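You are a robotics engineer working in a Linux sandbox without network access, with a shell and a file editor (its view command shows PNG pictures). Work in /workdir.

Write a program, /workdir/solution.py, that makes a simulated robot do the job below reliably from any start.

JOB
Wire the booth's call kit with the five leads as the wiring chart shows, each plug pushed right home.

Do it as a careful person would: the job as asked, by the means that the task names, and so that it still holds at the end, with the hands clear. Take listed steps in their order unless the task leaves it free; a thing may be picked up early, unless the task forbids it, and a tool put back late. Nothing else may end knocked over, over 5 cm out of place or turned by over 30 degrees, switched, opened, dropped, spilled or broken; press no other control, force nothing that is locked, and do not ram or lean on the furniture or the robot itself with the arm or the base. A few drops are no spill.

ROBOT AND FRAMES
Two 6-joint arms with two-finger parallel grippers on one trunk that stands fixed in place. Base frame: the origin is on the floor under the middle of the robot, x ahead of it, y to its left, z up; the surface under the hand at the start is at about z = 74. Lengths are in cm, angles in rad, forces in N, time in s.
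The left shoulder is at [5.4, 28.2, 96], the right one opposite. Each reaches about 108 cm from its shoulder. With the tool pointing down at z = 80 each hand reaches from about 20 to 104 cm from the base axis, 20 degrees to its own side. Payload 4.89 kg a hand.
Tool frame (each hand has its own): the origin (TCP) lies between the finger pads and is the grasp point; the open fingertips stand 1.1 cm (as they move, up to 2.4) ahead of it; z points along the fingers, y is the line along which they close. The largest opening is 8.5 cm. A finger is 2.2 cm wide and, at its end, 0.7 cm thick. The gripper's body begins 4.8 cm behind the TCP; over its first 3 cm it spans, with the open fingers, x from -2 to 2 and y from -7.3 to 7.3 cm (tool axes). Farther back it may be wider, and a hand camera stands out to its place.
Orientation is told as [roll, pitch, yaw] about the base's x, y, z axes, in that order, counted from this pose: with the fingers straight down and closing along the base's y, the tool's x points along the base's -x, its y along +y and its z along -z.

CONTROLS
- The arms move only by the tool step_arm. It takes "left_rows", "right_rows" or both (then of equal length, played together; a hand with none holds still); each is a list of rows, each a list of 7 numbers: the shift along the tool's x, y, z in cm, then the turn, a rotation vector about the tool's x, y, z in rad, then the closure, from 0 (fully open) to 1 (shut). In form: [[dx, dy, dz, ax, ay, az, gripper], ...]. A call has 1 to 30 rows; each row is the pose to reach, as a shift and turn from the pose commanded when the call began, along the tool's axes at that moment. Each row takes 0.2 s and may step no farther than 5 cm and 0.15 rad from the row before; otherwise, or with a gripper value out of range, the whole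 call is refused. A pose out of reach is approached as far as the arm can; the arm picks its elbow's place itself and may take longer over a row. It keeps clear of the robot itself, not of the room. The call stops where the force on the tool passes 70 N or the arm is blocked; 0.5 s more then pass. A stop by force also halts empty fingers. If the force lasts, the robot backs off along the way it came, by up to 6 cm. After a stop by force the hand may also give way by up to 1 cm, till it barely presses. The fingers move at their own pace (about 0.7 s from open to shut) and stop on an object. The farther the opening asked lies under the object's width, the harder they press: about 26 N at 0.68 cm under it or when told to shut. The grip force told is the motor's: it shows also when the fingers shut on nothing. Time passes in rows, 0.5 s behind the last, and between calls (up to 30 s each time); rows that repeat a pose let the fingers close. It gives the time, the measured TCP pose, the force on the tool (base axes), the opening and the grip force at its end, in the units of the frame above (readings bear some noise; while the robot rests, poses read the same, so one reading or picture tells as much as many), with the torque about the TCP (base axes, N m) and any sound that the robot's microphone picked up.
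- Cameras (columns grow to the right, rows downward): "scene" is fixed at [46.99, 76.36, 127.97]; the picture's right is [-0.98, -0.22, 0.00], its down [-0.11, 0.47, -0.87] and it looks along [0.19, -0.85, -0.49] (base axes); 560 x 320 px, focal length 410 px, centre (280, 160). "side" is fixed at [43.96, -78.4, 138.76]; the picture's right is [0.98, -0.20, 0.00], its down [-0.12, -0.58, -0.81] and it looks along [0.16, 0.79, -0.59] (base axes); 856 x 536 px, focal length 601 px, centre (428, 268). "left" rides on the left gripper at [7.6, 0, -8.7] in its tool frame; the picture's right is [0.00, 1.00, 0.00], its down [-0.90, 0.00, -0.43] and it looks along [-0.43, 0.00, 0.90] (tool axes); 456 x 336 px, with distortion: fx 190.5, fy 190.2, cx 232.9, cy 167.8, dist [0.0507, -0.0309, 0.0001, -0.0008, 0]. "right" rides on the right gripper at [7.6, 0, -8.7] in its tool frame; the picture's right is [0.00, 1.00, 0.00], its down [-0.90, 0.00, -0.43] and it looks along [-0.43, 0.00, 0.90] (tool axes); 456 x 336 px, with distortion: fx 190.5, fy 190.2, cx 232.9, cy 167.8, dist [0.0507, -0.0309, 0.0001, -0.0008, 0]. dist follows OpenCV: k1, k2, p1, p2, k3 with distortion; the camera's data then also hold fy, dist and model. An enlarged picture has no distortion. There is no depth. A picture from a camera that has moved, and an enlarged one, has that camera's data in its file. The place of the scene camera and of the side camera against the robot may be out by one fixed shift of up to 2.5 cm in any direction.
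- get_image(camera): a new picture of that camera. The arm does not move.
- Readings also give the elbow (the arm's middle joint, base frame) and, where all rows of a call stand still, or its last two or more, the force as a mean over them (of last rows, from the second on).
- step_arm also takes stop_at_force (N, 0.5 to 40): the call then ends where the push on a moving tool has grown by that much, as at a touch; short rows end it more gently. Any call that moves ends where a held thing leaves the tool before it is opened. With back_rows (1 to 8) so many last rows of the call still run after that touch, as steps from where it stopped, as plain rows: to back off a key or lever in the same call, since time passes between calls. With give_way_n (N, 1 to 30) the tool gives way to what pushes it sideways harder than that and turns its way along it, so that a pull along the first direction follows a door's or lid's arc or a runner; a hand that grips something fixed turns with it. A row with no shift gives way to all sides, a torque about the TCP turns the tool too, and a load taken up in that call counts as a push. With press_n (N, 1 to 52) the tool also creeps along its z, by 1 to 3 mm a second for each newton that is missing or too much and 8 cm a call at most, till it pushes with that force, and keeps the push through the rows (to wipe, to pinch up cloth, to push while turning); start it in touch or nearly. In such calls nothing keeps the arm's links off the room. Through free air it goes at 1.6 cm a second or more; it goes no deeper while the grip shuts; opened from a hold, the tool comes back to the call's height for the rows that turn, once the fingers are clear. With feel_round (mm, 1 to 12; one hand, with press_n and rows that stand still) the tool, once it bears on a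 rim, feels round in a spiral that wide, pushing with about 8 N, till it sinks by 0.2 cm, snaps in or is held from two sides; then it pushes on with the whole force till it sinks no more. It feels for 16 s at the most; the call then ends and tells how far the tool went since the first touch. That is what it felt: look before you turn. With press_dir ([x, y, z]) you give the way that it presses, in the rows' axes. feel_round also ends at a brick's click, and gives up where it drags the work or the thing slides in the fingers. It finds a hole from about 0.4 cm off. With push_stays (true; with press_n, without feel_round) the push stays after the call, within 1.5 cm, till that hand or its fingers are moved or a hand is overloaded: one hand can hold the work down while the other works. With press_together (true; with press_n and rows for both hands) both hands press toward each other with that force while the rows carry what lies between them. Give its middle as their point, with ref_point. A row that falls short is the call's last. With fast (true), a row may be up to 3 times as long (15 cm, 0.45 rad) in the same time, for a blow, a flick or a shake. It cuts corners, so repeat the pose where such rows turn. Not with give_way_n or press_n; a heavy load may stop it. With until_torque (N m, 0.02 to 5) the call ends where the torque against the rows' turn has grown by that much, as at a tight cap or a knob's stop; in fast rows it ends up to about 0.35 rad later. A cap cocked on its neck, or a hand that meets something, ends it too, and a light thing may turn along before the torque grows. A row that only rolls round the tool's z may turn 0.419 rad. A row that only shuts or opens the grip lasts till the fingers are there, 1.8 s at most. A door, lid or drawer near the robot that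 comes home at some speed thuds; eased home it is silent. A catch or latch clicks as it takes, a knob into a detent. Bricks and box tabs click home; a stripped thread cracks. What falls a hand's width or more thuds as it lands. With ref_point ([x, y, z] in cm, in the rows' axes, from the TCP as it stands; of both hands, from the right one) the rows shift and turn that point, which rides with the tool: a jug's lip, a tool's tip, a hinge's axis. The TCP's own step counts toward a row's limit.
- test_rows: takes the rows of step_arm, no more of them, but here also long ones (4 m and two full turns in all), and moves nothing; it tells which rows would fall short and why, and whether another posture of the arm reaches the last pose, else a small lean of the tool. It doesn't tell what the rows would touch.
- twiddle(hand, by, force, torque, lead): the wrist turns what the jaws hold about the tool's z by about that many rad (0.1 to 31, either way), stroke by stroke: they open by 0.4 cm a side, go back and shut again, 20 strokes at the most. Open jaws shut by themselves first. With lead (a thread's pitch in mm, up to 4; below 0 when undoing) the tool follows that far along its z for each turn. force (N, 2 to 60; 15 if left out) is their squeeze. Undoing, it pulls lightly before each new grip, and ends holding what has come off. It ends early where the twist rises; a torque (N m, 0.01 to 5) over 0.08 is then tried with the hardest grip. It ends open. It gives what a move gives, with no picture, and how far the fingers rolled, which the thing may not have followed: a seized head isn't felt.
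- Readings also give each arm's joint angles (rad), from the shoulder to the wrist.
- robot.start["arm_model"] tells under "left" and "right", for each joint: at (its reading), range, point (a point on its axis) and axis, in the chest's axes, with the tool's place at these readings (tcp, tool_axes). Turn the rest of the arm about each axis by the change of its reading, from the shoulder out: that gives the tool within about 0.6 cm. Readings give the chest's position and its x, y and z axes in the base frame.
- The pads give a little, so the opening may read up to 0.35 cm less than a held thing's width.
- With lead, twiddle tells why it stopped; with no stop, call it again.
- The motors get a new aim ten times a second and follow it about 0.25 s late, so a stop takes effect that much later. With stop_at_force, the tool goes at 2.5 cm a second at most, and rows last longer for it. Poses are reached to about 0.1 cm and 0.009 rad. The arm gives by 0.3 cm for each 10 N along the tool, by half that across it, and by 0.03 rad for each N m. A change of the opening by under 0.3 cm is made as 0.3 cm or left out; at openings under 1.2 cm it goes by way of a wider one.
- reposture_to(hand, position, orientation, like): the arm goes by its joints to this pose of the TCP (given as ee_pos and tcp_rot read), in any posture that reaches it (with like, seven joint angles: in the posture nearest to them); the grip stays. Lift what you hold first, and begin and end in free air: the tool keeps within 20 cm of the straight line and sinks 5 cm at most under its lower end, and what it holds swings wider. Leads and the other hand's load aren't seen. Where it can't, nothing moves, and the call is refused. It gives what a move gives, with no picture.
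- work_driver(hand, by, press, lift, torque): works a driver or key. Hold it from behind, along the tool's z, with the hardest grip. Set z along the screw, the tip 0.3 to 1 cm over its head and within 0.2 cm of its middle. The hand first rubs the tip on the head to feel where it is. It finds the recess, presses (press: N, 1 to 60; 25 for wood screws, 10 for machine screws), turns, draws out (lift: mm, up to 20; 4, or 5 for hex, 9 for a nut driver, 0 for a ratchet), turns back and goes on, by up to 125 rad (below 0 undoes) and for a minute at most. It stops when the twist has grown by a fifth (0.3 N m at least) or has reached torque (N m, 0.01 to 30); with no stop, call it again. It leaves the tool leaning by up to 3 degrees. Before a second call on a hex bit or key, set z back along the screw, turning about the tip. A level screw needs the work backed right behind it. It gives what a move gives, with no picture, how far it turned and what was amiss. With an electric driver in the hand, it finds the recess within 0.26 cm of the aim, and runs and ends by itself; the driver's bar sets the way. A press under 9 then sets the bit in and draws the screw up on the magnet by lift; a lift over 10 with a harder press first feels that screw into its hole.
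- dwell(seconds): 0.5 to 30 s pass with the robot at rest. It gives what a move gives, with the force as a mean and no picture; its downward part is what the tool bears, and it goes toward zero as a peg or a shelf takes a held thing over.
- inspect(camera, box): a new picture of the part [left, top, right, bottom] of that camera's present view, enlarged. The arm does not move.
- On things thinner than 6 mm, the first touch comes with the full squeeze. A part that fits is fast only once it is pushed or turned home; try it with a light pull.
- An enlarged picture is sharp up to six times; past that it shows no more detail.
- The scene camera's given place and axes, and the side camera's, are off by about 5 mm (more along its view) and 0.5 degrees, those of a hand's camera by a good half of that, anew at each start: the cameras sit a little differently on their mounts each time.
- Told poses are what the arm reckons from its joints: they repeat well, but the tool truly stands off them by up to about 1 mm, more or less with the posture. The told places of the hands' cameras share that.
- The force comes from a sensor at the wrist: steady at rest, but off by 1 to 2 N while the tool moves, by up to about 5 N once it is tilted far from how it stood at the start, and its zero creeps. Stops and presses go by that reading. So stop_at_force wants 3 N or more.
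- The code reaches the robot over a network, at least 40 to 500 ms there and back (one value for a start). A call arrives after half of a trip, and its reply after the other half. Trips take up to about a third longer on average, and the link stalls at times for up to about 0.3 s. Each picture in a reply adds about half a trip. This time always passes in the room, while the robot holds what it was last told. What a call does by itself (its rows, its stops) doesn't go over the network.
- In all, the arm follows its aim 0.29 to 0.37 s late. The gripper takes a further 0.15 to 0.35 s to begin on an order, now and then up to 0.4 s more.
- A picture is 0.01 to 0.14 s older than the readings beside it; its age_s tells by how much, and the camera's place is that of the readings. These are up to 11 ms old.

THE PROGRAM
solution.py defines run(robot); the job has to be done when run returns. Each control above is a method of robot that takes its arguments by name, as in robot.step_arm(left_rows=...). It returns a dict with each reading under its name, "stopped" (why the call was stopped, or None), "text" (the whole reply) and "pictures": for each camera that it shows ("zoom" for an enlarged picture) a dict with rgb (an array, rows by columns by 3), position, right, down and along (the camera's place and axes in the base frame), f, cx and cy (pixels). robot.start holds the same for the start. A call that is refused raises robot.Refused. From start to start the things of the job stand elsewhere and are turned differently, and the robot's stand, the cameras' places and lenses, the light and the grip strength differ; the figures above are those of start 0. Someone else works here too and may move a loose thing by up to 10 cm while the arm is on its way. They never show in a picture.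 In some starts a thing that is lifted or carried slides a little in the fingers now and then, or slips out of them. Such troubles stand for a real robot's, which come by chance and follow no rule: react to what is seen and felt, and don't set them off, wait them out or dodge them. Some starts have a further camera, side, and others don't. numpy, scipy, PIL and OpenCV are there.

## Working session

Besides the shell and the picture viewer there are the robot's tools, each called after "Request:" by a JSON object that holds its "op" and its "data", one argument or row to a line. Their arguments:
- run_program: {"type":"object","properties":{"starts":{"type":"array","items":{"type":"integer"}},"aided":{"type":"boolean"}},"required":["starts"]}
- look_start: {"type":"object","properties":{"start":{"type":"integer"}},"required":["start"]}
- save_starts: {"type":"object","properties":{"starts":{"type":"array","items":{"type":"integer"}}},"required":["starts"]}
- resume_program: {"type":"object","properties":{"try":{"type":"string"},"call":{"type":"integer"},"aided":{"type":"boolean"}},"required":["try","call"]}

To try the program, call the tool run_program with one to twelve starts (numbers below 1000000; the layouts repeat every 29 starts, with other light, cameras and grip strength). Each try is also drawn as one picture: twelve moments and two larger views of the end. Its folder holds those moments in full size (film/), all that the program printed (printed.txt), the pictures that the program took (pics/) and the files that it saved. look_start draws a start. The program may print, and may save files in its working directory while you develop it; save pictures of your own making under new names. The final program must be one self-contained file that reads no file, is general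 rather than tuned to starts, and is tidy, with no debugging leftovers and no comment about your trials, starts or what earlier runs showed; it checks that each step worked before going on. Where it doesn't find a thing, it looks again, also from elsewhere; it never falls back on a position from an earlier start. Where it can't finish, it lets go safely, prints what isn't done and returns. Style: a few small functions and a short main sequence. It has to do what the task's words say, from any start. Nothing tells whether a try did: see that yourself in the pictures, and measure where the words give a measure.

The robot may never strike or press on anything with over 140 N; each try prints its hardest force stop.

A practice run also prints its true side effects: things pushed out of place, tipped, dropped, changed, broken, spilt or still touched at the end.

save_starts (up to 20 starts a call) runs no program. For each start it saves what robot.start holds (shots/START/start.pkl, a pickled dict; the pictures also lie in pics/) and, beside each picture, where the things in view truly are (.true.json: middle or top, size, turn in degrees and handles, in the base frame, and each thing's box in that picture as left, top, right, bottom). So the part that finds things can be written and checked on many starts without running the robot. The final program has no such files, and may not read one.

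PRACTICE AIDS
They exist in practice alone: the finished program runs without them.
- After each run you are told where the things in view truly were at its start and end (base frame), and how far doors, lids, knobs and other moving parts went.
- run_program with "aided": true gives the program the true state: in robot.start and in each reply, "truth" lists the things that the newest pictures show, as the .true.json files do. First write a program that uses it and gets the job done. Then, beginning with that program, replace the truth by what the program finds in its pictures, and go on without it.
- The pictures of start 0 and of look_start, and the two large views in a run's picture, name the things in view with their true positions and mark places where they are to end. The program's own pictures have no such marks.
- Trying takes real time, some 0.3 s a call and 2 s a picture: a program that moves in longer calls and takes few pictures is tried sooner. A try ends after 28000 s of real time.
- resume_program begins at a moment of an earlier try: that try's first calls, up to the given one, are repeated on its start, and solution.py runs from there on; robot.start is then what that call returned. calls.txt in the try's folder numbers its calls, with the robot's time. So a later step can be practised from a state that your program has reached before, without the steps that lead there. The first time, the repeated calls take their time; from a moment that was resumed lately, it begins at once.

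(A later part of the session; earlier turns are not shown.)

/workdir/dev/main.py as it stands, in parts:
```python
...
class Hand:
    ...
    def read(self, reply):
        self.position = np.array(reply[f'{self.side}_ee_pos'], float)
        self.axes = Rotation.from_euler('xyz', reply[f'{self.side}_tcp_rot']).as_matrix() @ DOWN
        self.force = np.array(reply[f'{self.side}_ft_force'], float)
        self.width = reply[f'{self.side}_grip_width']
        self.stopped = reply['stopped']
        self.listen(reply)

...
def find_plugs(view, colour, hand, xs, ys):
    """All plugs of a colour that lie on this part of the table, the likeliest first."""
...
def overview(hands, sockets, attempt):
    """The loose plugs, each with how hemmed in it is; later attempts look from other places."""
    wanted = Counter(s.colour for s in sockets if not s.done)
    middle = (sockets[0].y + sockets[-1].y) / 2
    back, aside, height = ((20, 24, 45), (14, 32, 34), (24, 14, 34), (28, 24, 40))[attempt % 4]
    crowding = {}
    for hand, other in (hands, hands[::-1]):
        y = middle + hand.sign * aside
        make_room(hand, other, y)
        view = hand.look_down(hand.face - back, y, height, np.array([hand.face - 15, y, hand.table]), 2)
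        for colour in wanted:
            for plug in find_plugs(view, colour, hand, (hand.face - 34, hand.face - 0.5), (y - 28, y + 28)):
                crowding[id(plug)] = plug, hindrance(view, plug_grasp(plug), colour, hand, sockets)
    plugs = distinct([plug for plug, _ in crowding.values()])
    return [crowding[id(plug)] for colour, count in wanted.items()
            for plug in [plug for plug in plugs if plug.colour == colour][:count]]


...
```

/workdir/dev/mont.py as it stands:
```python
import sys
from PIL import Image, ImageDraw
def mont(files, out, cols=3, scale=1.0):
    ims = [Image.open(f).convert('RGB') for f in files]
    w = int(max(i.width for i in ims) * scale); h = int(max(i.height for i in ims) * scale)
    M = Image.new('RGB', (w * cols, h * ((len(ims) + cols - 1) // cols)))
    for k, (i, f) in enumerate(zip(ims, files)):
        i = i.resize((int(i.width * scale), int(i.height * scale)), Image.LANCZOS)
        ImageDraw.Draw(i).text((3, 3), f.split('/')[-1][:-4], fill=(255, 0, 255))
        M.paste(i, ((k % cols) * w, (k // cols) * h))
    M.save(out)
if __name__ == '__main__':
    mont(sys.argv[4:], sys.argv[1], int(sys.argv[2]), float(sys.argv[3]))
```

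View /workdir/start0/pics/000_side.png

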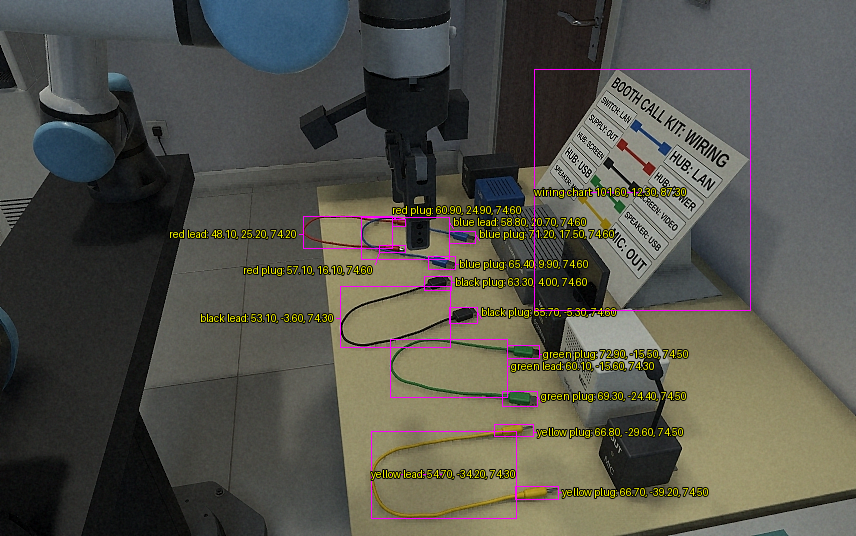

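```bash
cd /workdir && sed -n 345,375p dev/main.py; cat shots/0/pics/000_side.true.json | head -c 2500
```

```text
def learn_table_tint(hand, y):
    """Take the table's own tint, against which the leads' colours are judged."""
    middle = np.array([hand.face - 15, y, hand.table])
    view = hand.look_down(hand.face - 20, y, 45, middle, 2)
    points = lay(patch((-12, 12), (-15, 15), 0.5), middle, np.array(0.0))
    hand.table_tint = [float(np.median(view.sample(tint, points))) for tint in view.tints()]


# ---------------------------------------------------------------- finding plugs

def plug_scores(view, colour, centres, yaws, face):
    """How well a plug with its cable behind it fits the picture, at each centre and yaw."""
    half, end = LEADS[colour].width / 2, BODY / 2
    parts = ((1.0, patch((0.1 - end, end - 0.1), (0.1 - half, half - 0.1), 0.2)),
             (0.3, patch((-end - 2.0, -end - 0.2), (-0.08, 0.08), 0.2)),
             (-0.6, flanks((-end, end), (half + 0.1, half + 0.5), 0.2)),
             (-0.2, flanks((-end - 1.0, -end - 0.1), (0.5, half + 0.3), 0.2)),
             (-0.2, patch((end + 0.1, end + 2.2), (-half, half), 0.2)))
    score = 0.0
    for weight, points in parts:
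        points = lay(points, centres, yaws)
        score = score + weight * (view.share(colour, points) * (points[..., 0] < face)).mean(-1)
    return score / 1.3


def fit_plug(view, colour, centre, face):
    """The plug that fits best near a point, found on ever finer grids."""
    yaw = 0.0
    for along, across, turn in (((1.2, 0.3), (0.6, 0.3), (np.pi, 0.17)), ((0.5, 0.1), (0.3, 0.1), (0.2, 0.04)),
                                ((0.3, 0.05), (0.15, 0.05), (0.08, 0.02))):
{"time_s": 0.0, "things": [{"name": "blue lead", "centre": [58.8, 20.7, 74.6], "corners": [[52.0, 20.1, 74.8], [63.5, 11.4, 74.6], [69.3, 19.0, 74.7], [56.9, 27.1, 74.8]], "top_z": 74.9, "box": [361, 217, 449, 259]}, {"name": "blue plug", "centre": [71.2, 17.5, 74.6], "size": [1.5, 1.3, 5.3], "yaw": -127.0, "tilt": 90, "foot_top_z": [74.0, 75.3], "box": [449, 231, 475, 243]}, {"name": "blue plug", "centre": [65.4, 9.9, 74.6], "size": [1.5, 1.3, 5.3], "yaw": -127.0, "tilt": 90, "foot_top_z": [74.0, 75.3], "box": [428, 256, 455, 269]}, {"name": "red lead", "centre": [48.1, 25.2, 74.2], "corners": [[40.7, 25.6, 74.1], [55.1, 17.0, 74.6], [58.8, 25.8, 74.6], [43.6, 30.8, 74.2]], "top_z": 74.6, "box": [303, 216, 392, 248]}, {"name": "red plug", "centre": [60.9, 24.9, 74.6], "size": [1.2, 1.2, 5.0], "yaw": -113.0, "tilt": 90, "foot_top_z": [74.0, 75.2], "box": [392, 219, 405, 226]}, {"name": "red plug", "centre": [57.1, 16.1, 74.6], "size": [1.2, 1.2, 5.0], "yaw": -113.0, "tilt": 90, "foot_top_z": [74.0, 75.2], "box": [379, 245, 405, 252]}, {"name": "black lead", "centre": [53.1, -3.6, 74.3], "corners": [[46.9, -1.4, 74.2], [47.6, -8.6, 74.2], [63.5, -5.9, 74.6], [61.1, 3.4, 74.6]], "top_z": 74.6, "box": [340, 286, 450, 347]}, {"name": "black plug", "centre": [63.3, 4.0, 74.6], "size": [2.1, 1.2, 4.9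], "yaw": -76.0, "tilt": 90, "foot_top_z": [74.0, 75.2], "box": [424, 276, 451, 290]}, {"name": "black plug", "centre": [65.7, -5.3, 74.6], "size": [2.1, 1.2, 4.9], "yaw": -76.0, "tilt": 90, "foot_top_z": [74.0, 75.2], "box": [449, 307, 477, 323]}, {"name": "green lead", "centre": [60.1, -15.6, 74.3], "corners": [[52.8, -16.4, 74.2], [67.2, -23.6, 74.5], [70.8, -14.7, 74.5], [56.4, -10.1, 74.2]], "top_z": 74.5, "box": [390, 339, 507, 397]}, {"name": "green plug", "centre": [72.9, -15.5, 74.5], "size": [1.7, 1.1, 4.9], "yaw": -112.0, "tilt": 90, "foot_top_z": [74.0, 75.1], "box": [507, 345, 539, 358]}, {"name": "green plug", "centre": [69.3, -24.4, 74.5], "size": [1.7, 1.1, 4.9], "yaw": -112.0, "tilt": 90, "foot_top_z": [74.0, 75.1], "box": [502, 391, 537, 406]}, {"name": "yellow lead", "centre": [54.7, -34.2, 74.3], "corners": [[48.3, -30.7, 74.2], [48.6, -37.8, 74.2], [64.2, -39.2, 74.5], [64.3, -29.6, 74.5]], "top_z": 74.5, "box": [371, 431, 516, 518]}, {"name": "yellow plug", "centre": [66.8, -29.6, 74.5], "size": [1.1, 1.1, 5.4], "yaw": -91.0, "tilt": 90, "foot_top_z": [74.0, 75.1], "box": [494, 424, 533, 436]}, {"name": "yellow plug", "centre": [66.7, -39.2, 74.
```

```bash
cd /workdir && python - <<'E'
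import re
s=open('dev/main.py').read()
s=s.replace("""        for colour in wanted:
            for plug in find_plugs(view, colour, hand, (hand.face - 34, hand.face - 0.5), (y - 28, y + 28)):""","""        ys = max(y - 28, sockets[-1].y - 8), min(y + 28, sockets[0].y + 8)
        for colour in wanted:
            for plug in find_plugs(view, colour, hand, (hand.face - 31, hand.face - 0.5), ys):""")
open('dev/main.py','w').write(s)
E
cat dev/main.py dev/wrap.py > solution.py; python -c "import ast;ast.parse(open('solution.py').read())"
```

```text
(no output)
```

Request:
{"op": "run_program", "data": {
  "starts": [0,31],
  "aided": true
}}

```text
start 0: the program ran to its end; ended at 656 s after 424 calls; force stops 0; side effects: none; picture: runs/010_start0/film.png
truly, at the start (base frame, cm): blue lead middle [58.8, 20.7, 74.6]; blue plug middle [71.2, 17.5, 74.6], turned -127.0 degrees; blue plug middle [65.4, 9.9, 74.6], turned -127.0 degrees; red lead middle [48.1, 25.2, 74.2]; red plug middle [60.9, 24.9, 74.6], turned -113.0 degrees; red plug middle [57.1, 16.1, 74.6], turned -113.0 degrees; black lead middle [53.1, -3.6, 74.3]; black plug middle [63.3, 4.0, 74.6], turned -76.0 degrees; black plug middle [65.7, -5.3, 74.6], turned -76.0 degrees; green lead middle [60.1, -15.6, 74.3]; green plug middle [72.9, -15.5, 74.5], turned -112.0 degrees; green plug middle [69.3, -24.4, 74.5], turned -112.0 degrees; yellow lead middle [54.7, -34.2, 74.3]; yellow plug middle [66.8, -29.6, 74.5], turned -91.0 degrees; yellow plug middle [66.7, -39.2, 74.5], turned -91.0 degrees; wiring chart middle [101.6, 12.3, 87.3], turned -89.0 degrees
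truly, at the end (base frame, cm): blue lead middle [63.7, 15.7, 75.9]; blue plug middle [75.1, 24.0, 78.0], turned -90.0 degrees; blue plug middle [75.1, 7.8, 78.0], turned -90.0 degrees; red lead middle [64.9, 24.5, 76.2]; red plug middle [75.0, 36.0, 78.0], turned -90.0 degrees; red plug middle [75.0, 12.4, 78.0], turned -90.0 degrees; black lead middle [63.6, -5.1, 75.9]; black plug middle [74.9, 3.2, 78.0], turned -90.0 degrees; black plug middle [74.9, -12.5, 78.0], turned -90.0 degrees; green lead middle [64.1, -12.3, 76.1]; green plug middle [74.9, -1.5, 77.9], turned -86.0 degrees; green plug middle [74.9, -23.0, 78.0], turned -91.0 degrees; yellow lead middle [63.3, -32.7, 76.0]; yellow plug middle [75.2, -28.0, 78.0], turned -90.0 degrees; yellow plug middle [75.1, -38.0, 78.0], turned -90.0 degrees; wiring chart middle [101.6, 12.3, 87.3], turned -89.0 degrees
All ten plugs are home.

start 31: the program ran to its end; ended at 554 s after 364 calls; force stops 0; side effects: none; picture: runs/010_start31/film.png
truly, at the start (base frame, cm): blue lead middle [48.7, 15.5, 74.3]; blue plug middle [61.4, 12.8, 74.6], turned -124.0 degrees; blue plug middle [56.0, 4.9, 74.6], turned -124.0 degrees; red lead middle [55.8, 28.3, 74.3]; red plug middle [68.5, 27.3, 74.6], turned -117.0 degrees; red plug middle [64.2, 18.7, 74.6], turned -117.0 degrees; black lead middle [53.2, -14.6, 74.4]; black plug middle [60.2, -4.2, 74.6], turned -57.0 degrees; black plug middle [65.8, -12.0, 74.6], turned -58.0 degrees; green lead middle [49.4, -19.9, 74.3]; green plug middle [61.9, -17.1, 74.6], turned -98.0 degrees; green plug middle [60.3, -26.5, 74.5], turned -99.0 degrees; yellow lead middle [46.3, -39.5, 74.3]; yellow plug middle [57.1, -32.4, 74.5], turned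 -78.0 degrees; yellow plug middle [59.1, -41.8, 74.5], turned -78.0 degrees; tap bonnet middle [78.0, -61.0, 76.3], turned -90.0 degrees
truly, at the end (base frame, cm): blue lead middle [58.6, 11.4, 75.9]; blue plug middle [70.1, 19.0, 78.0], turned -90.0 degrees; blue plug middle [70.0, 2.8, 78.0], turned -90.0 degrees; red lead middle [59.5, 19.1, 76.1]; red plug middle [69.9, 31.0, 78.0], turned -90.0 degrees; red plug middle [69.9, 7.4, 77.9], turned -90.0 degrees; black lead middle [58.5, -9.7, 76.0]; black plug middle [69.9, -1.9, 78.0], turned -87.0 degrees; black plug middle [69.9, -17.4, 78.0], turned -91.0 degrees; green lead middle [60.2, -1.3, 75.3]; green plug middle [68.8, -6.5, 74.5], turned -159.0 degrees; green plug middle [69.9, -6.4, 78.0], turned -90.0 degrees; yellow lead middle [58.3, -38.2, 76.0]; yellow plug middle [70.1, -33.0, 78.0], turned -90.0 degrees; yellow plug middle [70.2, -43.0, 78.0], turned -90.0 degrees; wiring chart middle [94.0, 15.6, 87.3], turned -90.0 degrees
All ten plugs are home.
```

```bash
cd /workdir && cat runs/010_start31/trace.txt | cut -c1-260
```

```text
[2 2s] find_kit -> [71.6 19.2 78. ]
[27 26s] survey left [-0.04  0.03 -0.18] [ 0.11 -0.18 -0.03] face 71.47 table 73.98 [19.06 19.05 19.08 19.06 19.07 19.06]
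[58 57s] survey right [ 0.36  0.43 -0.29] [ 0.15  0.03 -0.12] face 71.47 table 73.99 [19.01 18.98 19.01 19.   18.99 18.98 18.98 18.95]
[64 64s] overview -> [[red(64.27,18.71,-27;0.94) 0.000] [red(68.55,27.24,-26;0.94) 0.000] [blue(56.02,4.99,-35;0.96) 0.000] [blue(61.37,12.95,-33;0.91) 0.000] [black(66.34,-11.81,32;0.77) 0.000] [black(60.60,-4.00,36;0.75) 0.500] [green(60.51,-26.45,-10;0.97) 
[66 69s] close_look left red(68.55,27.24,-26;0.94) -> [red(68.64,27.29,-26;0.97) #29]
[66 69s] hindrance #29 G(68.4,27.4,-26,l0.2,w1.2) red left  -> 0.000
[66 69s] > connect left red(68.64,27.29,-26;0.97) SUPPLY: OUT
[71 78s] take left G(68.4,27.4,-26,l0.2,w1.2) -> True
[72 78s]    truth 30 red plug [-0.12  0.05  0.02] -26.0 90 [74.0, 75.2]
[72 78s] plug_ends left red [-0.33  0.    2.2 ] -> [-1.56  1.74]
[75 84s]    truth 31 red plug [-0.11 -0.04  0.04] 0.0 90 [79.9, 81.1]
[75 84s] plug_ends left red [-0.33  0.    2.2 ] -> [-1.52  1.74]
[76 86s]       insert l [67.59, 31.03, 80.07] [-0.003, -0.201, 0.0] F [-0.3, -0.4, -0.3] w 1.2 43.5 
[77 89s]       insert l [68.62, 31.05, 80.06] [-0.003, -0.195, 0.0] F [-2.0, 0.3, 0.1] w 1.2 43.9 STOP
[78 91s]       push_home l [68.85, 31.04, 80.08] [0.0, -0.194, -0.002] F [-12.3, 0.2, 3.3] w 1.2 43.7 
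[79 92s]       push_home l [68.91, 31.04, 80.08] [0.0, -0.192, -0.002] F [-15.5, 0.0, 3.4] w 1.2 43.7 
[80 93s]       push_home l [69.26, 31.05, 80.05] [0.0, -0.197, -0.002] F [-8.5, 1.4, 1.3] w 1.2 43.6  heard: snap
[81 94s]       push_home l [69.25, 31.05, 80.04] [0.0, -0.202, -0.002] F [-1.5, 0.4, -0.2] w 1.2 43.5 
[81 94s] push_home left [69.21 31.06 80.07] -> True
[81 94s] insert left [69.21 31.06 80.07] 1.000 -> True
[81 94s] connect -> True
[88 103s] overview -> [[blue(56.02,4.99,-35;0.96) 0.000] [blue(61.36,12.95,-33;0.92) 0.000] [red(64.25,18.68,-22;0.93) 0.000] [black(66.35,-11.82,33;0.79) 0.000] [black(60.87,-3.85,30;0.73) 0.000] [green(60.51,-26.45,-10;0.97) 0.001] [green(62.08,-17.05,-7;0.9
[90 108s] close_look right black(66.35,-11.82,33;0.79) -> [black(66.03,-11.99,30;0.91) #34]
[90 108s] hindrance #34 G(65.8,-12.1,30,l0.2,w2.1) black right  -> 0.000
[90 108s] > connect right black(66.03,-11.99,30;0.91) SCREEN: VIDEO
[95 117s] take right G(65.8,-12.1,30,l0.2,w2.1) -> True
[96 117s]    truth 35 black plug [-0.24 -0.1   0.01] 30.0 90 [74.0, 75.2]
[96 117s] plug_ends right black [-0.37  0.    2.19] -> [-1.26  1.78]
[99 123s]    truth 36 black plug [-0.16  0.02 -0.05] 0.0 90 [79.8, 81.0]
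[99 123s] plug_ends right black [-0.37  0.    2.19] -> [-1.2   3.48]
[100 126s]       insert r [67.64, -17.52, 80.01] [0.004, -0.201, 0.0] F [0.5, 0.9, -0.5] w 2.12 43.7 
[101 129s]       insert r [68.7, -17.49, 80.09] [0.004, -0.199, 0.0] F [-1.8, 0.2, -1.0] w 2.07 44.2 STOP
[102 131s]       push_home r [68.85, -17.49, 80.1] [0.004, -0.192, 0.0] F [-10.3, -0.1, 0.9] w 2.07 43.3 
[103 132s]       push_home r [68.91, -17.46, 80.08] [0.002, -0.19, 0.0] F [-12.1, -1.0, 1.0] w 2.07 43.8 
[104 133s]       push_home r [69.29, -17.47, 80.09] [0.0, -0.192, 0.002] F [-8.0, 0.8, -0.2] w 2.07 43.8  heard: snap
[105 134s]       push_home r [69.3, -17.46, 80.07] [0.0, -0.198, 0.002] F [-0.1, 0.8, -1.1] w 2.07 43.8 
[105 134s] push_home right [ 69.17 -17.51  80.06] -> True
[105 134s] insert right [ 69.17 -17.51  80.06] 0.900 -> True
[105 134s] connect -> True
[112 143s] overview -> [[blue(56.06,5.00,-35;0.96) 0.000] [blue(61.40,12.97,-33;0.92) 0.000] [red(64.27,18.69,-22;0.94) 0.000] [black(60.92,-3.81,30;0.73) 0.000] [green(60.50,-26.45,-10;0.98) 0.000] [green(61.23,-22.08,-31;0.96) 0.003] [yellow(56.95,-32.40,12;
[114 147s] close_look left red(64.27,18.69,-22;0.94) -> [red(64.32,18.72,-21;0.96) #39]
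[114 147s] hindrance #39 G(64.0,18.8,-21,l0.2,w1.2) red left  -> 0.000
[114 147s] > connect left red(64.32,18.72,-21;0.96) HUB: POWER
[119 156s] take left G(64.0,18.8,-21,l0.2,w1.2) -> True
[120 156s]    truth 40 red plug [-0.12  0.1   0.02] -22.0 90 [74.0, 75.2]
[120 156s] plug_ends left red [-0.36  0.    2.22] -> [-1.56  1.7 ]
[123 164s]    truth 41 red plug [-0.12 -0.02  0.03] 0.0 93 [79.8, 81.2]
[123 164s] plug_ends left red [-0.36  0.    2.22] -> [-1.56  1.7 ]
[124 167s]       insert l [67.55, 7.46, 80.12] [0.0, -0.199, 0.002] F [0.0, 0.2, 0.1] w 1.2 43.6 
[125 171s]       insert l [68.7, 7.45, 80.02] [-0.002, -0.192, 0.0] F [1.0, -0.3, -1.4] w 1.2 44.5 STOP
[126 172s]       push_home l [68.78, 7.46, 80.03] [0.003, -0.188, -0.002] F [-10.3, 0.5, -0.3] w 1.2 43.8 
[127 173s]       push_home l [68.82, 7.45, 80.03] [0.005, -0.19, -0.002] F [-12.1, 0.8, 1.6] w 1.2 44.0 
[128 174s]       push_home l [68.91, 7.45, 80.02] [0.004, -0.187, -0.002] F [-14.5, 0.1, 2.1] w 1.2 43.3 
[129 176s]       push_home l [69.29, 7.45, 80.05] [0.003, -0.192, -0.002] F [-8.4, -0.6, 0.3] w 1.2 43.4  heard: snap
[130 177s]       push_home l [69.26, 7.46, 80.02] [0.002, -0.202, -0.001] F [3.5, -2.5, -2.5] w 1.2 43.7 
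[130 177s] push_home left [69.18  7.48 80.08] -> True
[130 177s] insert left [69.18  7.48 80.08] 1.000 -> True
[130 177s] connect -> True
[137 186s] overview -> [[blue(56.06,5.00,-35;0.96) 0.000] [blue(61.40,12.96,-33;0.92) 0.000] [black(60.60,-4.00,36;0.77) 0.498] [green(60.52,-26.43,-10;0.98) 0.002] [green(61.24,-22.06,-31;0.97) 0.004] [yellow(57.01,-32.37,12;0.96) 0.000] [yellow(58.90,-41.72,
[139 190s] close_look left blue(61.40,12.96,-33;0.92) -> [blue(61.46,12.96,-33;0.98) #44]
[139 190s] hindrance #44 G(61.2,13.1,-33,l0.2,w1.5) blue left  -> 0.000
[139 190s] > connect left blue(61.46,12.96,-33;0.98) SWITCH: LAN
[144 199s] take left G(61.2,13.1,-33,l0.2,w1.5) -> True
[145 199s]    truth 45 blue plug [0.03 0.03 0.07] -33.0 90 [74.0, 75.3]
[145 199s] plug_ends left blue [-0.36  0.    2.11] -> [-1.84  1.98]
[148 206s]    truth 46 blue plug [-0.   -0.01  0.04] 0.0 90 [79.8, 81.2]
[148 206s] plug_ends left blue [-0.36  0.    2.11] -> [-1.62  3.26]
[149 208s]       insert l [67.27, 19.07, 80.02] [-0.004, -0.203, 0.0] F [-0.6, -1.1, 0.0] w 1.47 43.7 
[150 212s]       insert l [68.78, 19.04, 79.99] [-0.004, -0.197, -0.002] F [-8.0, -0.9, 1.6] w 1.47 43.5 
[151 213s]       push_home l [68.87, 19.05, 80.0] [-0.003, -0.194, 0.0] F [-12.1, 0.6, 2.2] w 1.47 43.4 
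[152 214s]       push_home l [68.92, 19.04, 80.0] [-0.002, -0.192, 0.0] F [-14.4, 0.6, 2.5] w 1.47 43.8 
[153 215s]       push_home l [69.3, 19.04, 79.97] [-0.003, -0.196, 0.0] F [-8.6, 0.1, 2.1] w 1.47 44.6  heard: snap
[154 216s]       push_home l [69.3, 19.04, 79.95] [-0.003, -0.203, 0.0] F [-1.4, -0.3, -0.4] w 1.47 43.8 
[154 216s] push_home left [69.2  19.05 79.97] -> True
[154 216s] insert left [69.2  19.05 79.97] 1.300 -> True
[154 216s] connect -> True
[161 225s] overview -> [[blue(56.11,4.99,-37;0.96) 0.000] [black(60.62,-3.94,36;0.74) 0.500] [green(60.52,-26.41,-10;0.98) 0.001] [green(61.24,-22.03,-31;0.96) 0.002] [yellow(57.00,-32.34,12;0.96) 0.000] [yellow(58.89,-41.70,11;0.95) 0.000]]
[164 231s] close_look right green(61.24,-22.03,-31;0.96) -> [green(61.21,-22.08,-31;0.99) #49]
[164 231s] hindrance #49 G(61.0,-21.9,-31,l0.2,w1.7) green right  -> 0.009
[164 231s] > connect right green(61.21,-22.08,-31;0.99) HUB: USB
[169 240s] take right G(61.0,-21.9,-31,l0.2,w1.7) -> True
[170 240s]    truth 50 green plug [-0.22  0.07  0.16] -31.0 84 [73.9, 75.5]
[170 240s] plug_ends right green [-0.35  0.    2.2 ] -> [-1.6   1.88]
[173 250s]    truth 51 green plug [-0.24  0.03  0.16] -1.0 85 [79.8, 81.3]
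[173 250s] plug_ends right green [-0.35  0.    2.2 ] -> [-1.64  1.76]
[174 253s]       insert r [67.65, -6.43, 80.06] [-0.002, -0.206, -0.004] F [-0.1, 0.6, -1.2] w 1.73 43.7 
[175 256s]       insert r [68.68, -6.38, 80.17] [-0.002, -0.206, -0.002] F [-1.6, 0.4, 2.1] w 1.73 43.4 STOP
[176 257s]       push_home r [68.88, -6.35, 80.19] [-0.004, -0.194, 0.0] F [-10.3, -0.1, 4.7] w 1.73 43.8 
[177 259s]       push_home r [68.93, -6.35, 80.2] [-0.003, -0.19, 0.002] F [-13.6, 0.3, 4.7] w 1.73 43.9 
[178 260s]       push_home r [68.97, -6.32, 80.18] [-0.003, -0.189, 0.0] F [-17.3, -1.3, 5.6] w 1.73 43.6 
[179 261s]       push_home r [69.01, -6.33, 80.18] [-0.003, -0.185, 0.0] F [-20.9, -1.2, 6.0] w 1.68 43.9 
[180 262s]       push_home r [69.02, -6.34, 80.21] [-0.003, -0.184, 0.0] F [-23.2, -2.2, 7.2] w 1.68 43.8 
[181 263s]       push_home r [69.2, -6.36, 80.19] [-0.003, -0.185, 0.0] F [-23.6, -1.9, 6.8] w 1.68 44.2 
[182 264s]       push_home r [69.22, -6.36, 80.2] [-0.003, -0.184, 0.0] F [-27.1, -1.6, 7.3] w 1.68 44.1 
[183 265s]       push_home r [69.24, -6.35, 80.2] [-0.003, -0.181, 0.0] F [-28.9, -2.7, 5.8] w 1.68 44.0 
[184 267s]       push_home r [69.21, -6.37, 80.14] [-0.003, -0.203, 0.001] F [-1.3, 2.7, 1.6] w 1.68 44.3 
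[184 267s] push_home right [69.19 -6.4  80.08] -> False
[184 267s] insert right [69.19 -6.4  80.08] 0.900 -> False
[184 267s] > lay_down right 76.630
[185 268s]       lay_down r [69.18, -6.35, 80.11] [-0.004, -0.21, 0.0] F [-0.9, 0.8, 1.3] w 1.68 44.1 STOP
[186 269s]       lay_down r [69.19, -6.35, 80.12] [-0.004, -0.206, 0.0] F [0.4, 0.8, 0.3] w 1.68 43.2 STOP
[186 269s] lay_down -> None
[186 269s] connect -> False
[194 279s] overview -> [[blue(56.11,4.98,-37;0.96) 0.000] [black(61.22,-3.46,19;0.75) 0.000] [green(60.69,-26.42,-23;0.98) 0.002] [green(69.84,-8.38,1;0.70) 1.098] [yellow(57.02,-32.37,11;0.95) 0.000] [yellow(58.93,-41.72,11;0.94) 0.000]]
[197 285s] close_look right black(61.22,-3.46,19;0.75) -> [black(60.80,-3.56,22;0.90) #54]
[197 285s] hindrance #54 G(60.5,-3.7,22,l0.2,w2.1) black right  -> 0.000
[197 285s] > connect right black(60.80,-3.56,22;0.90) HUB: SCREEN
[202 293s] take right G(60.5,-3.7,22,l0.2,w2.1) -> True
[203 293s]    truth 55 black plug [-0.21 -0.11  0.01] 22.0 90 [74.0, 75.2]
[203 293s] plug_ends right black [-0.41  0.    2.17] -> [-1.28  1.72]
[206 299s]    truth 56 black plug [-0.25  0.02  0.01] 0.0 90 [79.9, 81.1]
[206 299s] plug_ends right black [-0.41  0.    2.17] -> [-1.26  3.46]
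[207 302s]       insert r [67.64, -1.86, 80.01] [0.002, -0.197, 0.0] F [0.0, 0.6, 0.1] w 2.12 43.8 
[208 305s]       insert r [68.76, -1.82, 80.04] [0.002, -0.192, 0.002] F [-5.9, 0.4, 1.1] w 2.12 44.1 
[209 306s]       push_home r [68.87, -1.78, 80.05] [0.002, -0.191, 0.002] F [-8.1, 0.0, 0.9] w 2.12 43.7 
[210 307s]       push_home r [68.91, -1.78, 80.05] [0.002, -0.188, 0.002] F [-10.0, -0.2, 1.1] w 2.12 43.6 
[211 308s]       push_home r [69.01, -1.77, 80.07] [0.0, -0.185, 0.002] F [-14.2, -0.3, 1.9] w 2.12 44.0 
[212 309s]       push_home r [69.34, -1.76, 80.08] [0.001, -0.19, 0.002] F [-6.8, 0.8, -0.3] w 2.12 44.7  heard: snap
[213 310s]       push_home r [69.33, -1.76, 80.07] [0.002, -0.195, 0.0] F [-0.4, 0.7, -0.8] w 2.12 43.9 
[213 310s] push_home right [69.14 -1.79 80.04] -> True
[213 310s] insert right [69.14 -1.79 80.04] 0.900 -> True
[213 310s] connect -> True
[221 320s] overview -> [[blue(56.07,4.94,-38;0.96) 0.000] [green(60.82,-26.33,-39;0.97) 0.000] [green(69.83,-4.47,0;0.70) 2.336] [yellow(56.96,-32.39,12;0.97) 0.000] [yellow(58.89,-41.73,11;0.94) 0.000]]
[223 324s] close_look right yellow(58.89,-41.73,11;0.94) -> [yellow(58.96,-41.82,11;0.96) #59]
[223 324s] hindrance #59 G(58.7,-41.9,11,l0.2,w1.1) yellow right  -> 0.000
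[223 324s] > connect right yellow(58.96,-41.82,11;0.96) MIC: OUT
[228 332s] take right G(58.7,-41.9,11,l0.2,w1.1) -> True
[229 332s]    truth 60 yellow plug [0.14 0.04 0.06] 11.0 90 [74.0, 75.1]
[229 332s] plug_ends right yellow [-0.3   0.    2.21] -> [-1.64  1.6 ]
[232 338s]    truth 61 yellow plug [0.12 0.03 0.03] 0.0 90 [79.9, 81.0]
[232 338s] plug_ends right yellow [-0.3   0.    2.21] -> [-1.56  1.62]
[233 341s]       insert r [67.27, -43.04, 80.08] [0.0, -0.197, 0.003] F [0.5, 0.8, -0.9] w 1.08 43.5 
[234 344s]       insert r [68.78, -43.01, 80.12] [0.002, -0.194, 0.0] F [-7.3, 2.1, 0.7] w 1.08 43.6 
[235 346s]       push_home r [68.88, -43.02, 80.12] [0.002, -0.19, 0.0] F [-10.8, 2.6, 1.3] w 1.08 43.8 
[236 347s]       push_home r [68.93, -43.0, 80.15] [0.002, -0.188, 0.0] F [-12.8, 1.9, 2.2] w 1.08 43.7 
[237 348s]       push_home r [69.33, -43.02, 80.11] [0.002, -0.194, 0.0] F [-7.5, 2.4, 1.0] w 1.08 43.9  heard: snap
[238 349s]       push_home r [69.32, -43.01, 80.1] [0.002, -0.197, 0.0] F [-1.4, 2.4, -1.0] w 1.08 43.9 
[238 349s] push_home right [ 69.24 -43.05  80.1 ] -> True
[238 349s] insert right [ 69.24 -43.05  80.1 ] 1.400 -> True
[238 349s] connect -> True
[245 357s] overview -> [[blue(56.08,4.97,-38;0.96) 0.000] [green(60.79,-26.30,-39;0.97) 0.000] [green(69.84,-8.37,0;0.69) 1.069] [yellow(57.18,-32.20,27;0.97) 0.000]]
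[247 361s] close_look right yellow(57.18,-32.20,27;0.97) -> [yellow(57.25,-32.24,28;0.97) #64]
[247 361s] hindrance #64 G(57.0,-32.4,28,l0.2,w1.1) yellow right  -> 0.000
[247 361s] > connect right yellow(57.25,-32.24,28;0.97) SPEAKER: MIC
[252 370s] take right G(57.0,-32.4,28,l0.2,w1.1) -> True
[253 370s]    truth 65 yellow plug [0.05 0.04 0.06] 28.0 90 [74.0, 75.1]
[253 370s] plug_ends right yellow [-0.34  0.    2.21] -> [-1.62  1.58]
[256 376s]    truth 66 yellow plug [ 0.13  0.03 -0.01] 0.0 90 [80.0, 81.1]
[256 376s] plug_ends right yellow [-0.34  0.    2.21] -> [-1.54  1.58]
[257 379s]       insert r [67.21, -33.07, 80.09] [0.002, -0.206, 0.002] F [0.4, 1.0, 0.0] w 1.08 43.9 
[258 383s]       insert r [68.76, -33.0, 80.1] [-0.002, -0.199, 0.004] F [-0.3, 1.4, -0.7] w 1.08 43.8 STOP
[259 384s]       push_home r [68.85, -33.01, 80.14] [-0.001, -0.19, 0.003] F [-10.6, 1.6, 1.5] w 1.08 43.8 
[260 386s]       push_home r [68.9, -32.98, 80.12] [-0.003, -0.188, 0.002] F [-12.4, 0.5, 2.1] w 1.08 43.4 
[261 387s]       push_home r [69.24, -33.02, 80.1] [-0.002, -0.195, 0.003] F [-7.9, 1.5, 3.9] w 1.08 43.6  heard: snap
[262 388s]       push_home r [69.23, -33.02, 80.09] [-0.002, -0.199, 0.004] F [-0.4, 1.4, 0.4] w 1.08 44.2 
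[262 388s] push_home right [ 69.2  -33.02  80.09] -> True
[262 388s] insert right [ 69.2  -33.02  80.09] 1.400 -> True
[262 388s] connect -> True
[269 396s] overview -> [[blue(56.09,4.97,-37;0.95) 0.000] [green(60.80,-26.31,-39;0.97) 0.000] [green(69.84,-8.37,-0;0.70) 1.070]]
[271 399s] close_look left blue(56.09,4.97,-37;0.95) -> [blue(56.14,4.98,-37;0.98) #69]
[271 399s] hindrance #69 G(55.9,5.2,-37,l0.2,w1.5) blue left  -> 0.000
[271 399s] > connect left blue(56.14,4.98,-37;0.98) HUB: LAN
[276 408s] take left G(55.9,5.2,-37,l0.2,w1.5) -> True
[277 408s]    truth 70 blue plug [0.05 0.01 0.07] -37.0 90 [74.0, 75.3]
[277 408s] plug_ends left blue [-0.35  0.    2.15] -> [-1.82  1.98]
[280 416s]    truth 71 blue plug [ 0.05 -0.04  0.04] -1.0 90 [79.8, 81.1]
[280 416s] plug_ends left blue [-0.35  0.    2.15] -> [-1.58  1.96]
[281 419s]       insert l [67.33, 2.88, 80.02] [0.004, -0.202, -0.005] F [-0.6, 0.8, -0.9] w 1.47 43.8 
[282 422s]       insert l [68.77, 2.87, 80.01] [0.0, -0.196, -0.003] F [-7.2, 1.9, 1.4] w 1.47 44.1 
[283 424s]       push_home l [68.84, 2.86, 80.05] [0.0, -0.192, -0.003] F [-12.3, 2.7, 1.9] w 1.47 43.8 
[284 425s]       push_home l [68.91, 2.88, 80.05] [-0.002, -0.19, -0.003] F [-14.2, 2.4, 2.0] w 1.47 43.7 
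[285 426s]       push_home l [69.23, 2.88, 80.02] [-0.002, -0.196, -0.004] F [-9.0, 1.6, 1.7] w 1.47 43.5  heard: snap
[286 427s]       push_home l [69.23, 2.89, 80.01] [-0.002, -0.2, -0.003] F [-1.3, 0.2, -0.7] w 1.47 44.4 
[286 427s] push_home left [69.2   2.86 80.02] -> True
[286 427s] insert left [69.2   2.86 80.02] 1.300 -> True
[286 427s] connect -> True
[293 435s] overview -> [[green(60.81,-26.32,-39;0.97) 0.000] [green(69.85,-8.39,-0;0.69) 1.087]]
[295 437s] close_look right green(60.81,-26.32,-39;0.97) -> [green(60.85,-26.32,-39;0.99) #74]
[295 437s] hindrance #74 G(60.6,-26.1,-39,l0.2,w1.7) green right  -> 0.003
[295 437s] > connect right green(60.85,-26.32,-39;0.99) SPEAKER: USB
[300 447s] take right G(60.6,-26.1,-39,l0.2,w1.7) -> True
[301 447s]    truth 75 green plug [-0.16  0.01  0.06] -40.0 90 [74.0, 75.1]
[301 447s] plug_ends right green [-0.34  0.    2.24] -> [-1.74  1.86]
[304 452s]    truth 76 green plug [-0.17  0.    0.03] 0.0 90 [79.9, 81.0]
[304 452s] plug_ends right green [-0.34  0.    2.24] -> [-1.74  1.86]
[305 455s]       insert r [67.7, -28.0, 80.11] [0.0, -0.2, 0.002] F [0.3, 1.7, -0.3] w 1.73 44.1 
[306 458s]       insert r [68.65, -28.0, 80.12] [0.0, -0.199, 0.002] F [-1.3, 0.5, -0.2] w 1.73 43.7 STOP
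[307 460s]       push_home r [68.9, -28.01, 80.15] [0.0, -0.19, 0.002] F [-12.5, 0.4, 0.6] w 1.73 43.7 
[308 461s]       push_home r [68.98, -28.01, 80.15] [0.002, -0.188, 0.004] F [-14.8, 2.1, 1.4] w 1.73 44.3 
[309 462s]       push_home r [69.35, -28.02, 80.13] [0.002, -0.194, 0.002] F [-7.2, 1.0, -0.3] w 1.73 43.8  heard: snap
[310 463s]       push_home r [69.34, -28.02, 80.12] [0.002, -0.199, 0.002] F [-0.6, 0.8, -1.0] w 1.73 43.9 
[310 463s] push_home right [ 69.2  -28.02  80.12] -> True
[310 463s] insert right [ 69.2  -28.02  80.12] 0.900 -> True
[310 463s] connect -> True
[317 470s] overview -> [[green(69.83,-27.84,-2;0.73) 4.858]]
[320 474s] close_look right green(69.83,-27.84,-2;0.73) -> [green(69.82,-28.01,-1;0.85) #79]
[320 474s] hindrance #79 G(69.5,-28.0,-1,l0.2,w1.7) green right  -> 5.032
[320 474s] > move_clear right green(69.82,-28.01,-1;0.85) #79 
[322 476s] free_spot #80 green(69.82,-28.01,-1;0.85) right [ 66.82 -27.95  74.54] -> [ 60.47 -29.95  74.54]
[327 489s] take right G(62.4,-27.0,-19,l0.0,w0.4) -> True
[328 490s]       move_clear r [62.15, -26.85, 76.5] [0.0, 0.007, -0.34] F [0.5, 0.4, -0.3] w 0.28 5.9 STOP
[329 493s]       move_clear r [62.13, -26.88, 81.01] [0.0, 0.005, -0.342] F [0.7, -0.1, -0.4] w 0.28 6.4  heard: pop
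[334 505s] move_clear -> None
[337 509s]       look_down r [59.09, -29.91, 110.42] [-0.005, -0.002, -0.002] F [0.2, 0.8, -0.8] w 0.99 0.1  heard: thud
[338 509s] overview -> [[green(61.12,-25.61,48;0.98) 0.008]]
[341 512s] close_look right green(61.12,-25.61,48;0.98) -> [green(61.11,-25.62,49;0.99) #83]
[341 512s] hindrance #83 G(60.9,-25.8,49,l0.2,w1.7) green right  -> 0.012
[341 512s] > connect right green(61.11,-25.62,49;0.99) HUB: USB
[346 522s] take right G(60.9,-25.8,49,l0.2,w1.7) -> True
[347 522s]    truth 84 green plug [-0.1  -0.09  0.06] 49.0 90 [74.0, 75.1]
[347 522s] plug_ends right green [-0.27  0.    2.21] -> [-1.78  1.82]
[350 534s]    truth 85 green plug [-0.1  -0.02  0.  ] 0.0 89 [79.8, 81.0]
[350 534s] plug_ends right green [-0.27  0.    2.21] -> [-1.76  4.  ]
[351 536s]       insert r [66.42, -6.19, 80.27] [0.002, -0.167, 0.003] F [-40.6, 2.0, 11.6] w 1.68 44.0  heard: snap
[352 538s]       insert r [66.38, -6.16, 80.19] [0.0, -0.153, 0.002] F [-5.9, -0.4, 4.4] w 1.68 43.9 STOP
[353 539s]       insert r [66.07, -6.17, 80.21] [0.001, -0.161, 0.005] F [-0.6, 0.7, 3.9] w 1.68 43.8 
[354 541s]       insert r [67.93, -6.46, 80.13] [0.003, -0.204, 0.003] F [0.9, 2.1, 0.0] w 1.68 43.2  heard: pop
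[355 544s]       insert r [68.85, -6.4, 80.13] [0.003, -0.197, 0.005] F [1.9, 1.9, -0.3] w 1.68 44.1 STOP
[356 545s]       push_home r [68.88, -6.4, 80.14] [0.0, -0.194, 0.0] F [-7.4, 2.4, -0.6] w 1.68 43.9 
[357 546s]       push_home r [68.95, -6.4, 80.14] [0.0, -0.192, 0.0] F [-11.7, 2.0, 0.2] w 1.68 43.6 
[358 547s]       push_home r [69.03, -6.4, 80.16] [-0.002, -0.188, 0.0] F [-14.9, 0.4, 0.5] w 1.68 44.2 
[359 548s]       push_home r [69.34, -6.4, 80.13] [0.0, -0.196, 0.0] F [-7.3, 1.2, -0.5] w 1.68 43.8  heard: snap
[360 550s]       push_home r [69.33, -6.41, 80.11] [0.002, -0.204, 0.0] F [3.2, 3.0, -2.8] w 1.68 44.1 
[360 550s] push_home right [69.27 -6.4  80.1 ] -> True
[360 550s] insert right [69.27 -6.4  80.1 ] 0.900 -> True
[360 550s] connect -> True
[363 554s] real time 680
```

View /workdir/runs/010_start31/film.png

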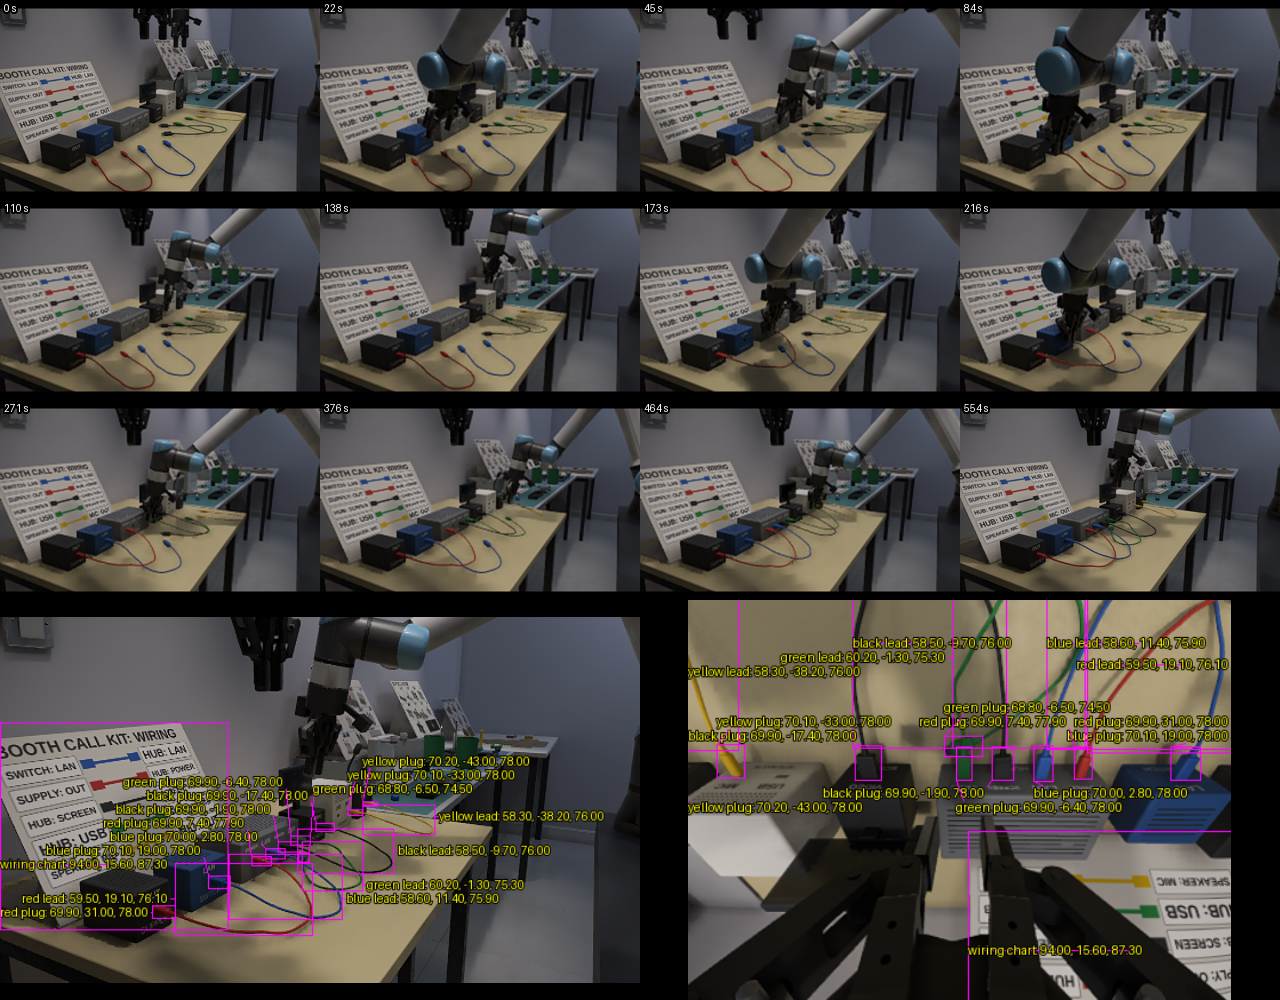

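```bash
cd /workdir && cat > dev/sm.py <<'E'
import sys, re, glob
# compact anomaly summary of run folders
for d in sys.argv[1:]:
    L = open(d + '/trace.txt').read().split('\n')
    print('=====', d, L[-2][:60])
    ok = 0
    for i, l in enumerate(L):
        show = False
        if 'connect -> True' in l: ok += 1
        if re.search(r'-> (False|None|\[None)', l) and not re.search('lay_down|move_clear|check_', l): show = True
        if re.search(r'> (move_clear|push_again|roll_flat|reseat)', l): show = True
        if re.search(r'heard: (?!snap$)', l): show = True
        if 'STOP' in l and not re.search(r' (insert|take|lay_down) [lr] ', l): show = True
        m = re.search(r'truth \d+ \w+ plug \[(.*)\] (\S+) (\S+)', l)
        if m:
            v = [float(x) for x in m[1].split()]
            if abs(v[0]) > 0.45 or abs(v[2]) > 0.13 or abs(float(m[3]) - 90) > 3.5: show = True
        if show: print(l[:190])
    print('connected', ok)
E
python dev/sm.py runs/010_start0; ls runs/010_start31/*plug_ends* | head -3; python dev/mont.py v/m.png 4 0.7 runs/010_start31/0{30,31,35,36,45,46,50,51,60,61,75,76}_plug_ends.png
```

```text
===== runs/010_start0 [423 656s] real time 781
[196 287s] > move_clear right black(65.83,-5.26,13;0.89) #53 
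[271 409s]       connect r [64.64, -8.99, 80.9] [0.0, -0.197, -0.021] F [0.4, -0.2, -0.2] w 0.0 20.4 STOP stopped in row 9 (right hand): the held thing left the tool; the commanded pose is n
[273 412s]    truth 69 black plug [-3.23  3.43 -5.83] 1.0 90 [74.0, 75.2]
[273 412s] plug_ends right black [-0.35  0.    2.18] -> None
[273 412s] connect -> False
[312 474s] insert right [ 74.19 -12.35  79.97] 0.900 -> False
[314 480s] connect -> False
[384 582s] > move_clear left red(57.09,16.11,-24;0.85) #87 
connected 10
runs/010_start31/030_plug_ends.png
runs/010_start31/031_plug_ends.png
runs/010_start31/035_plug_ends.png
```

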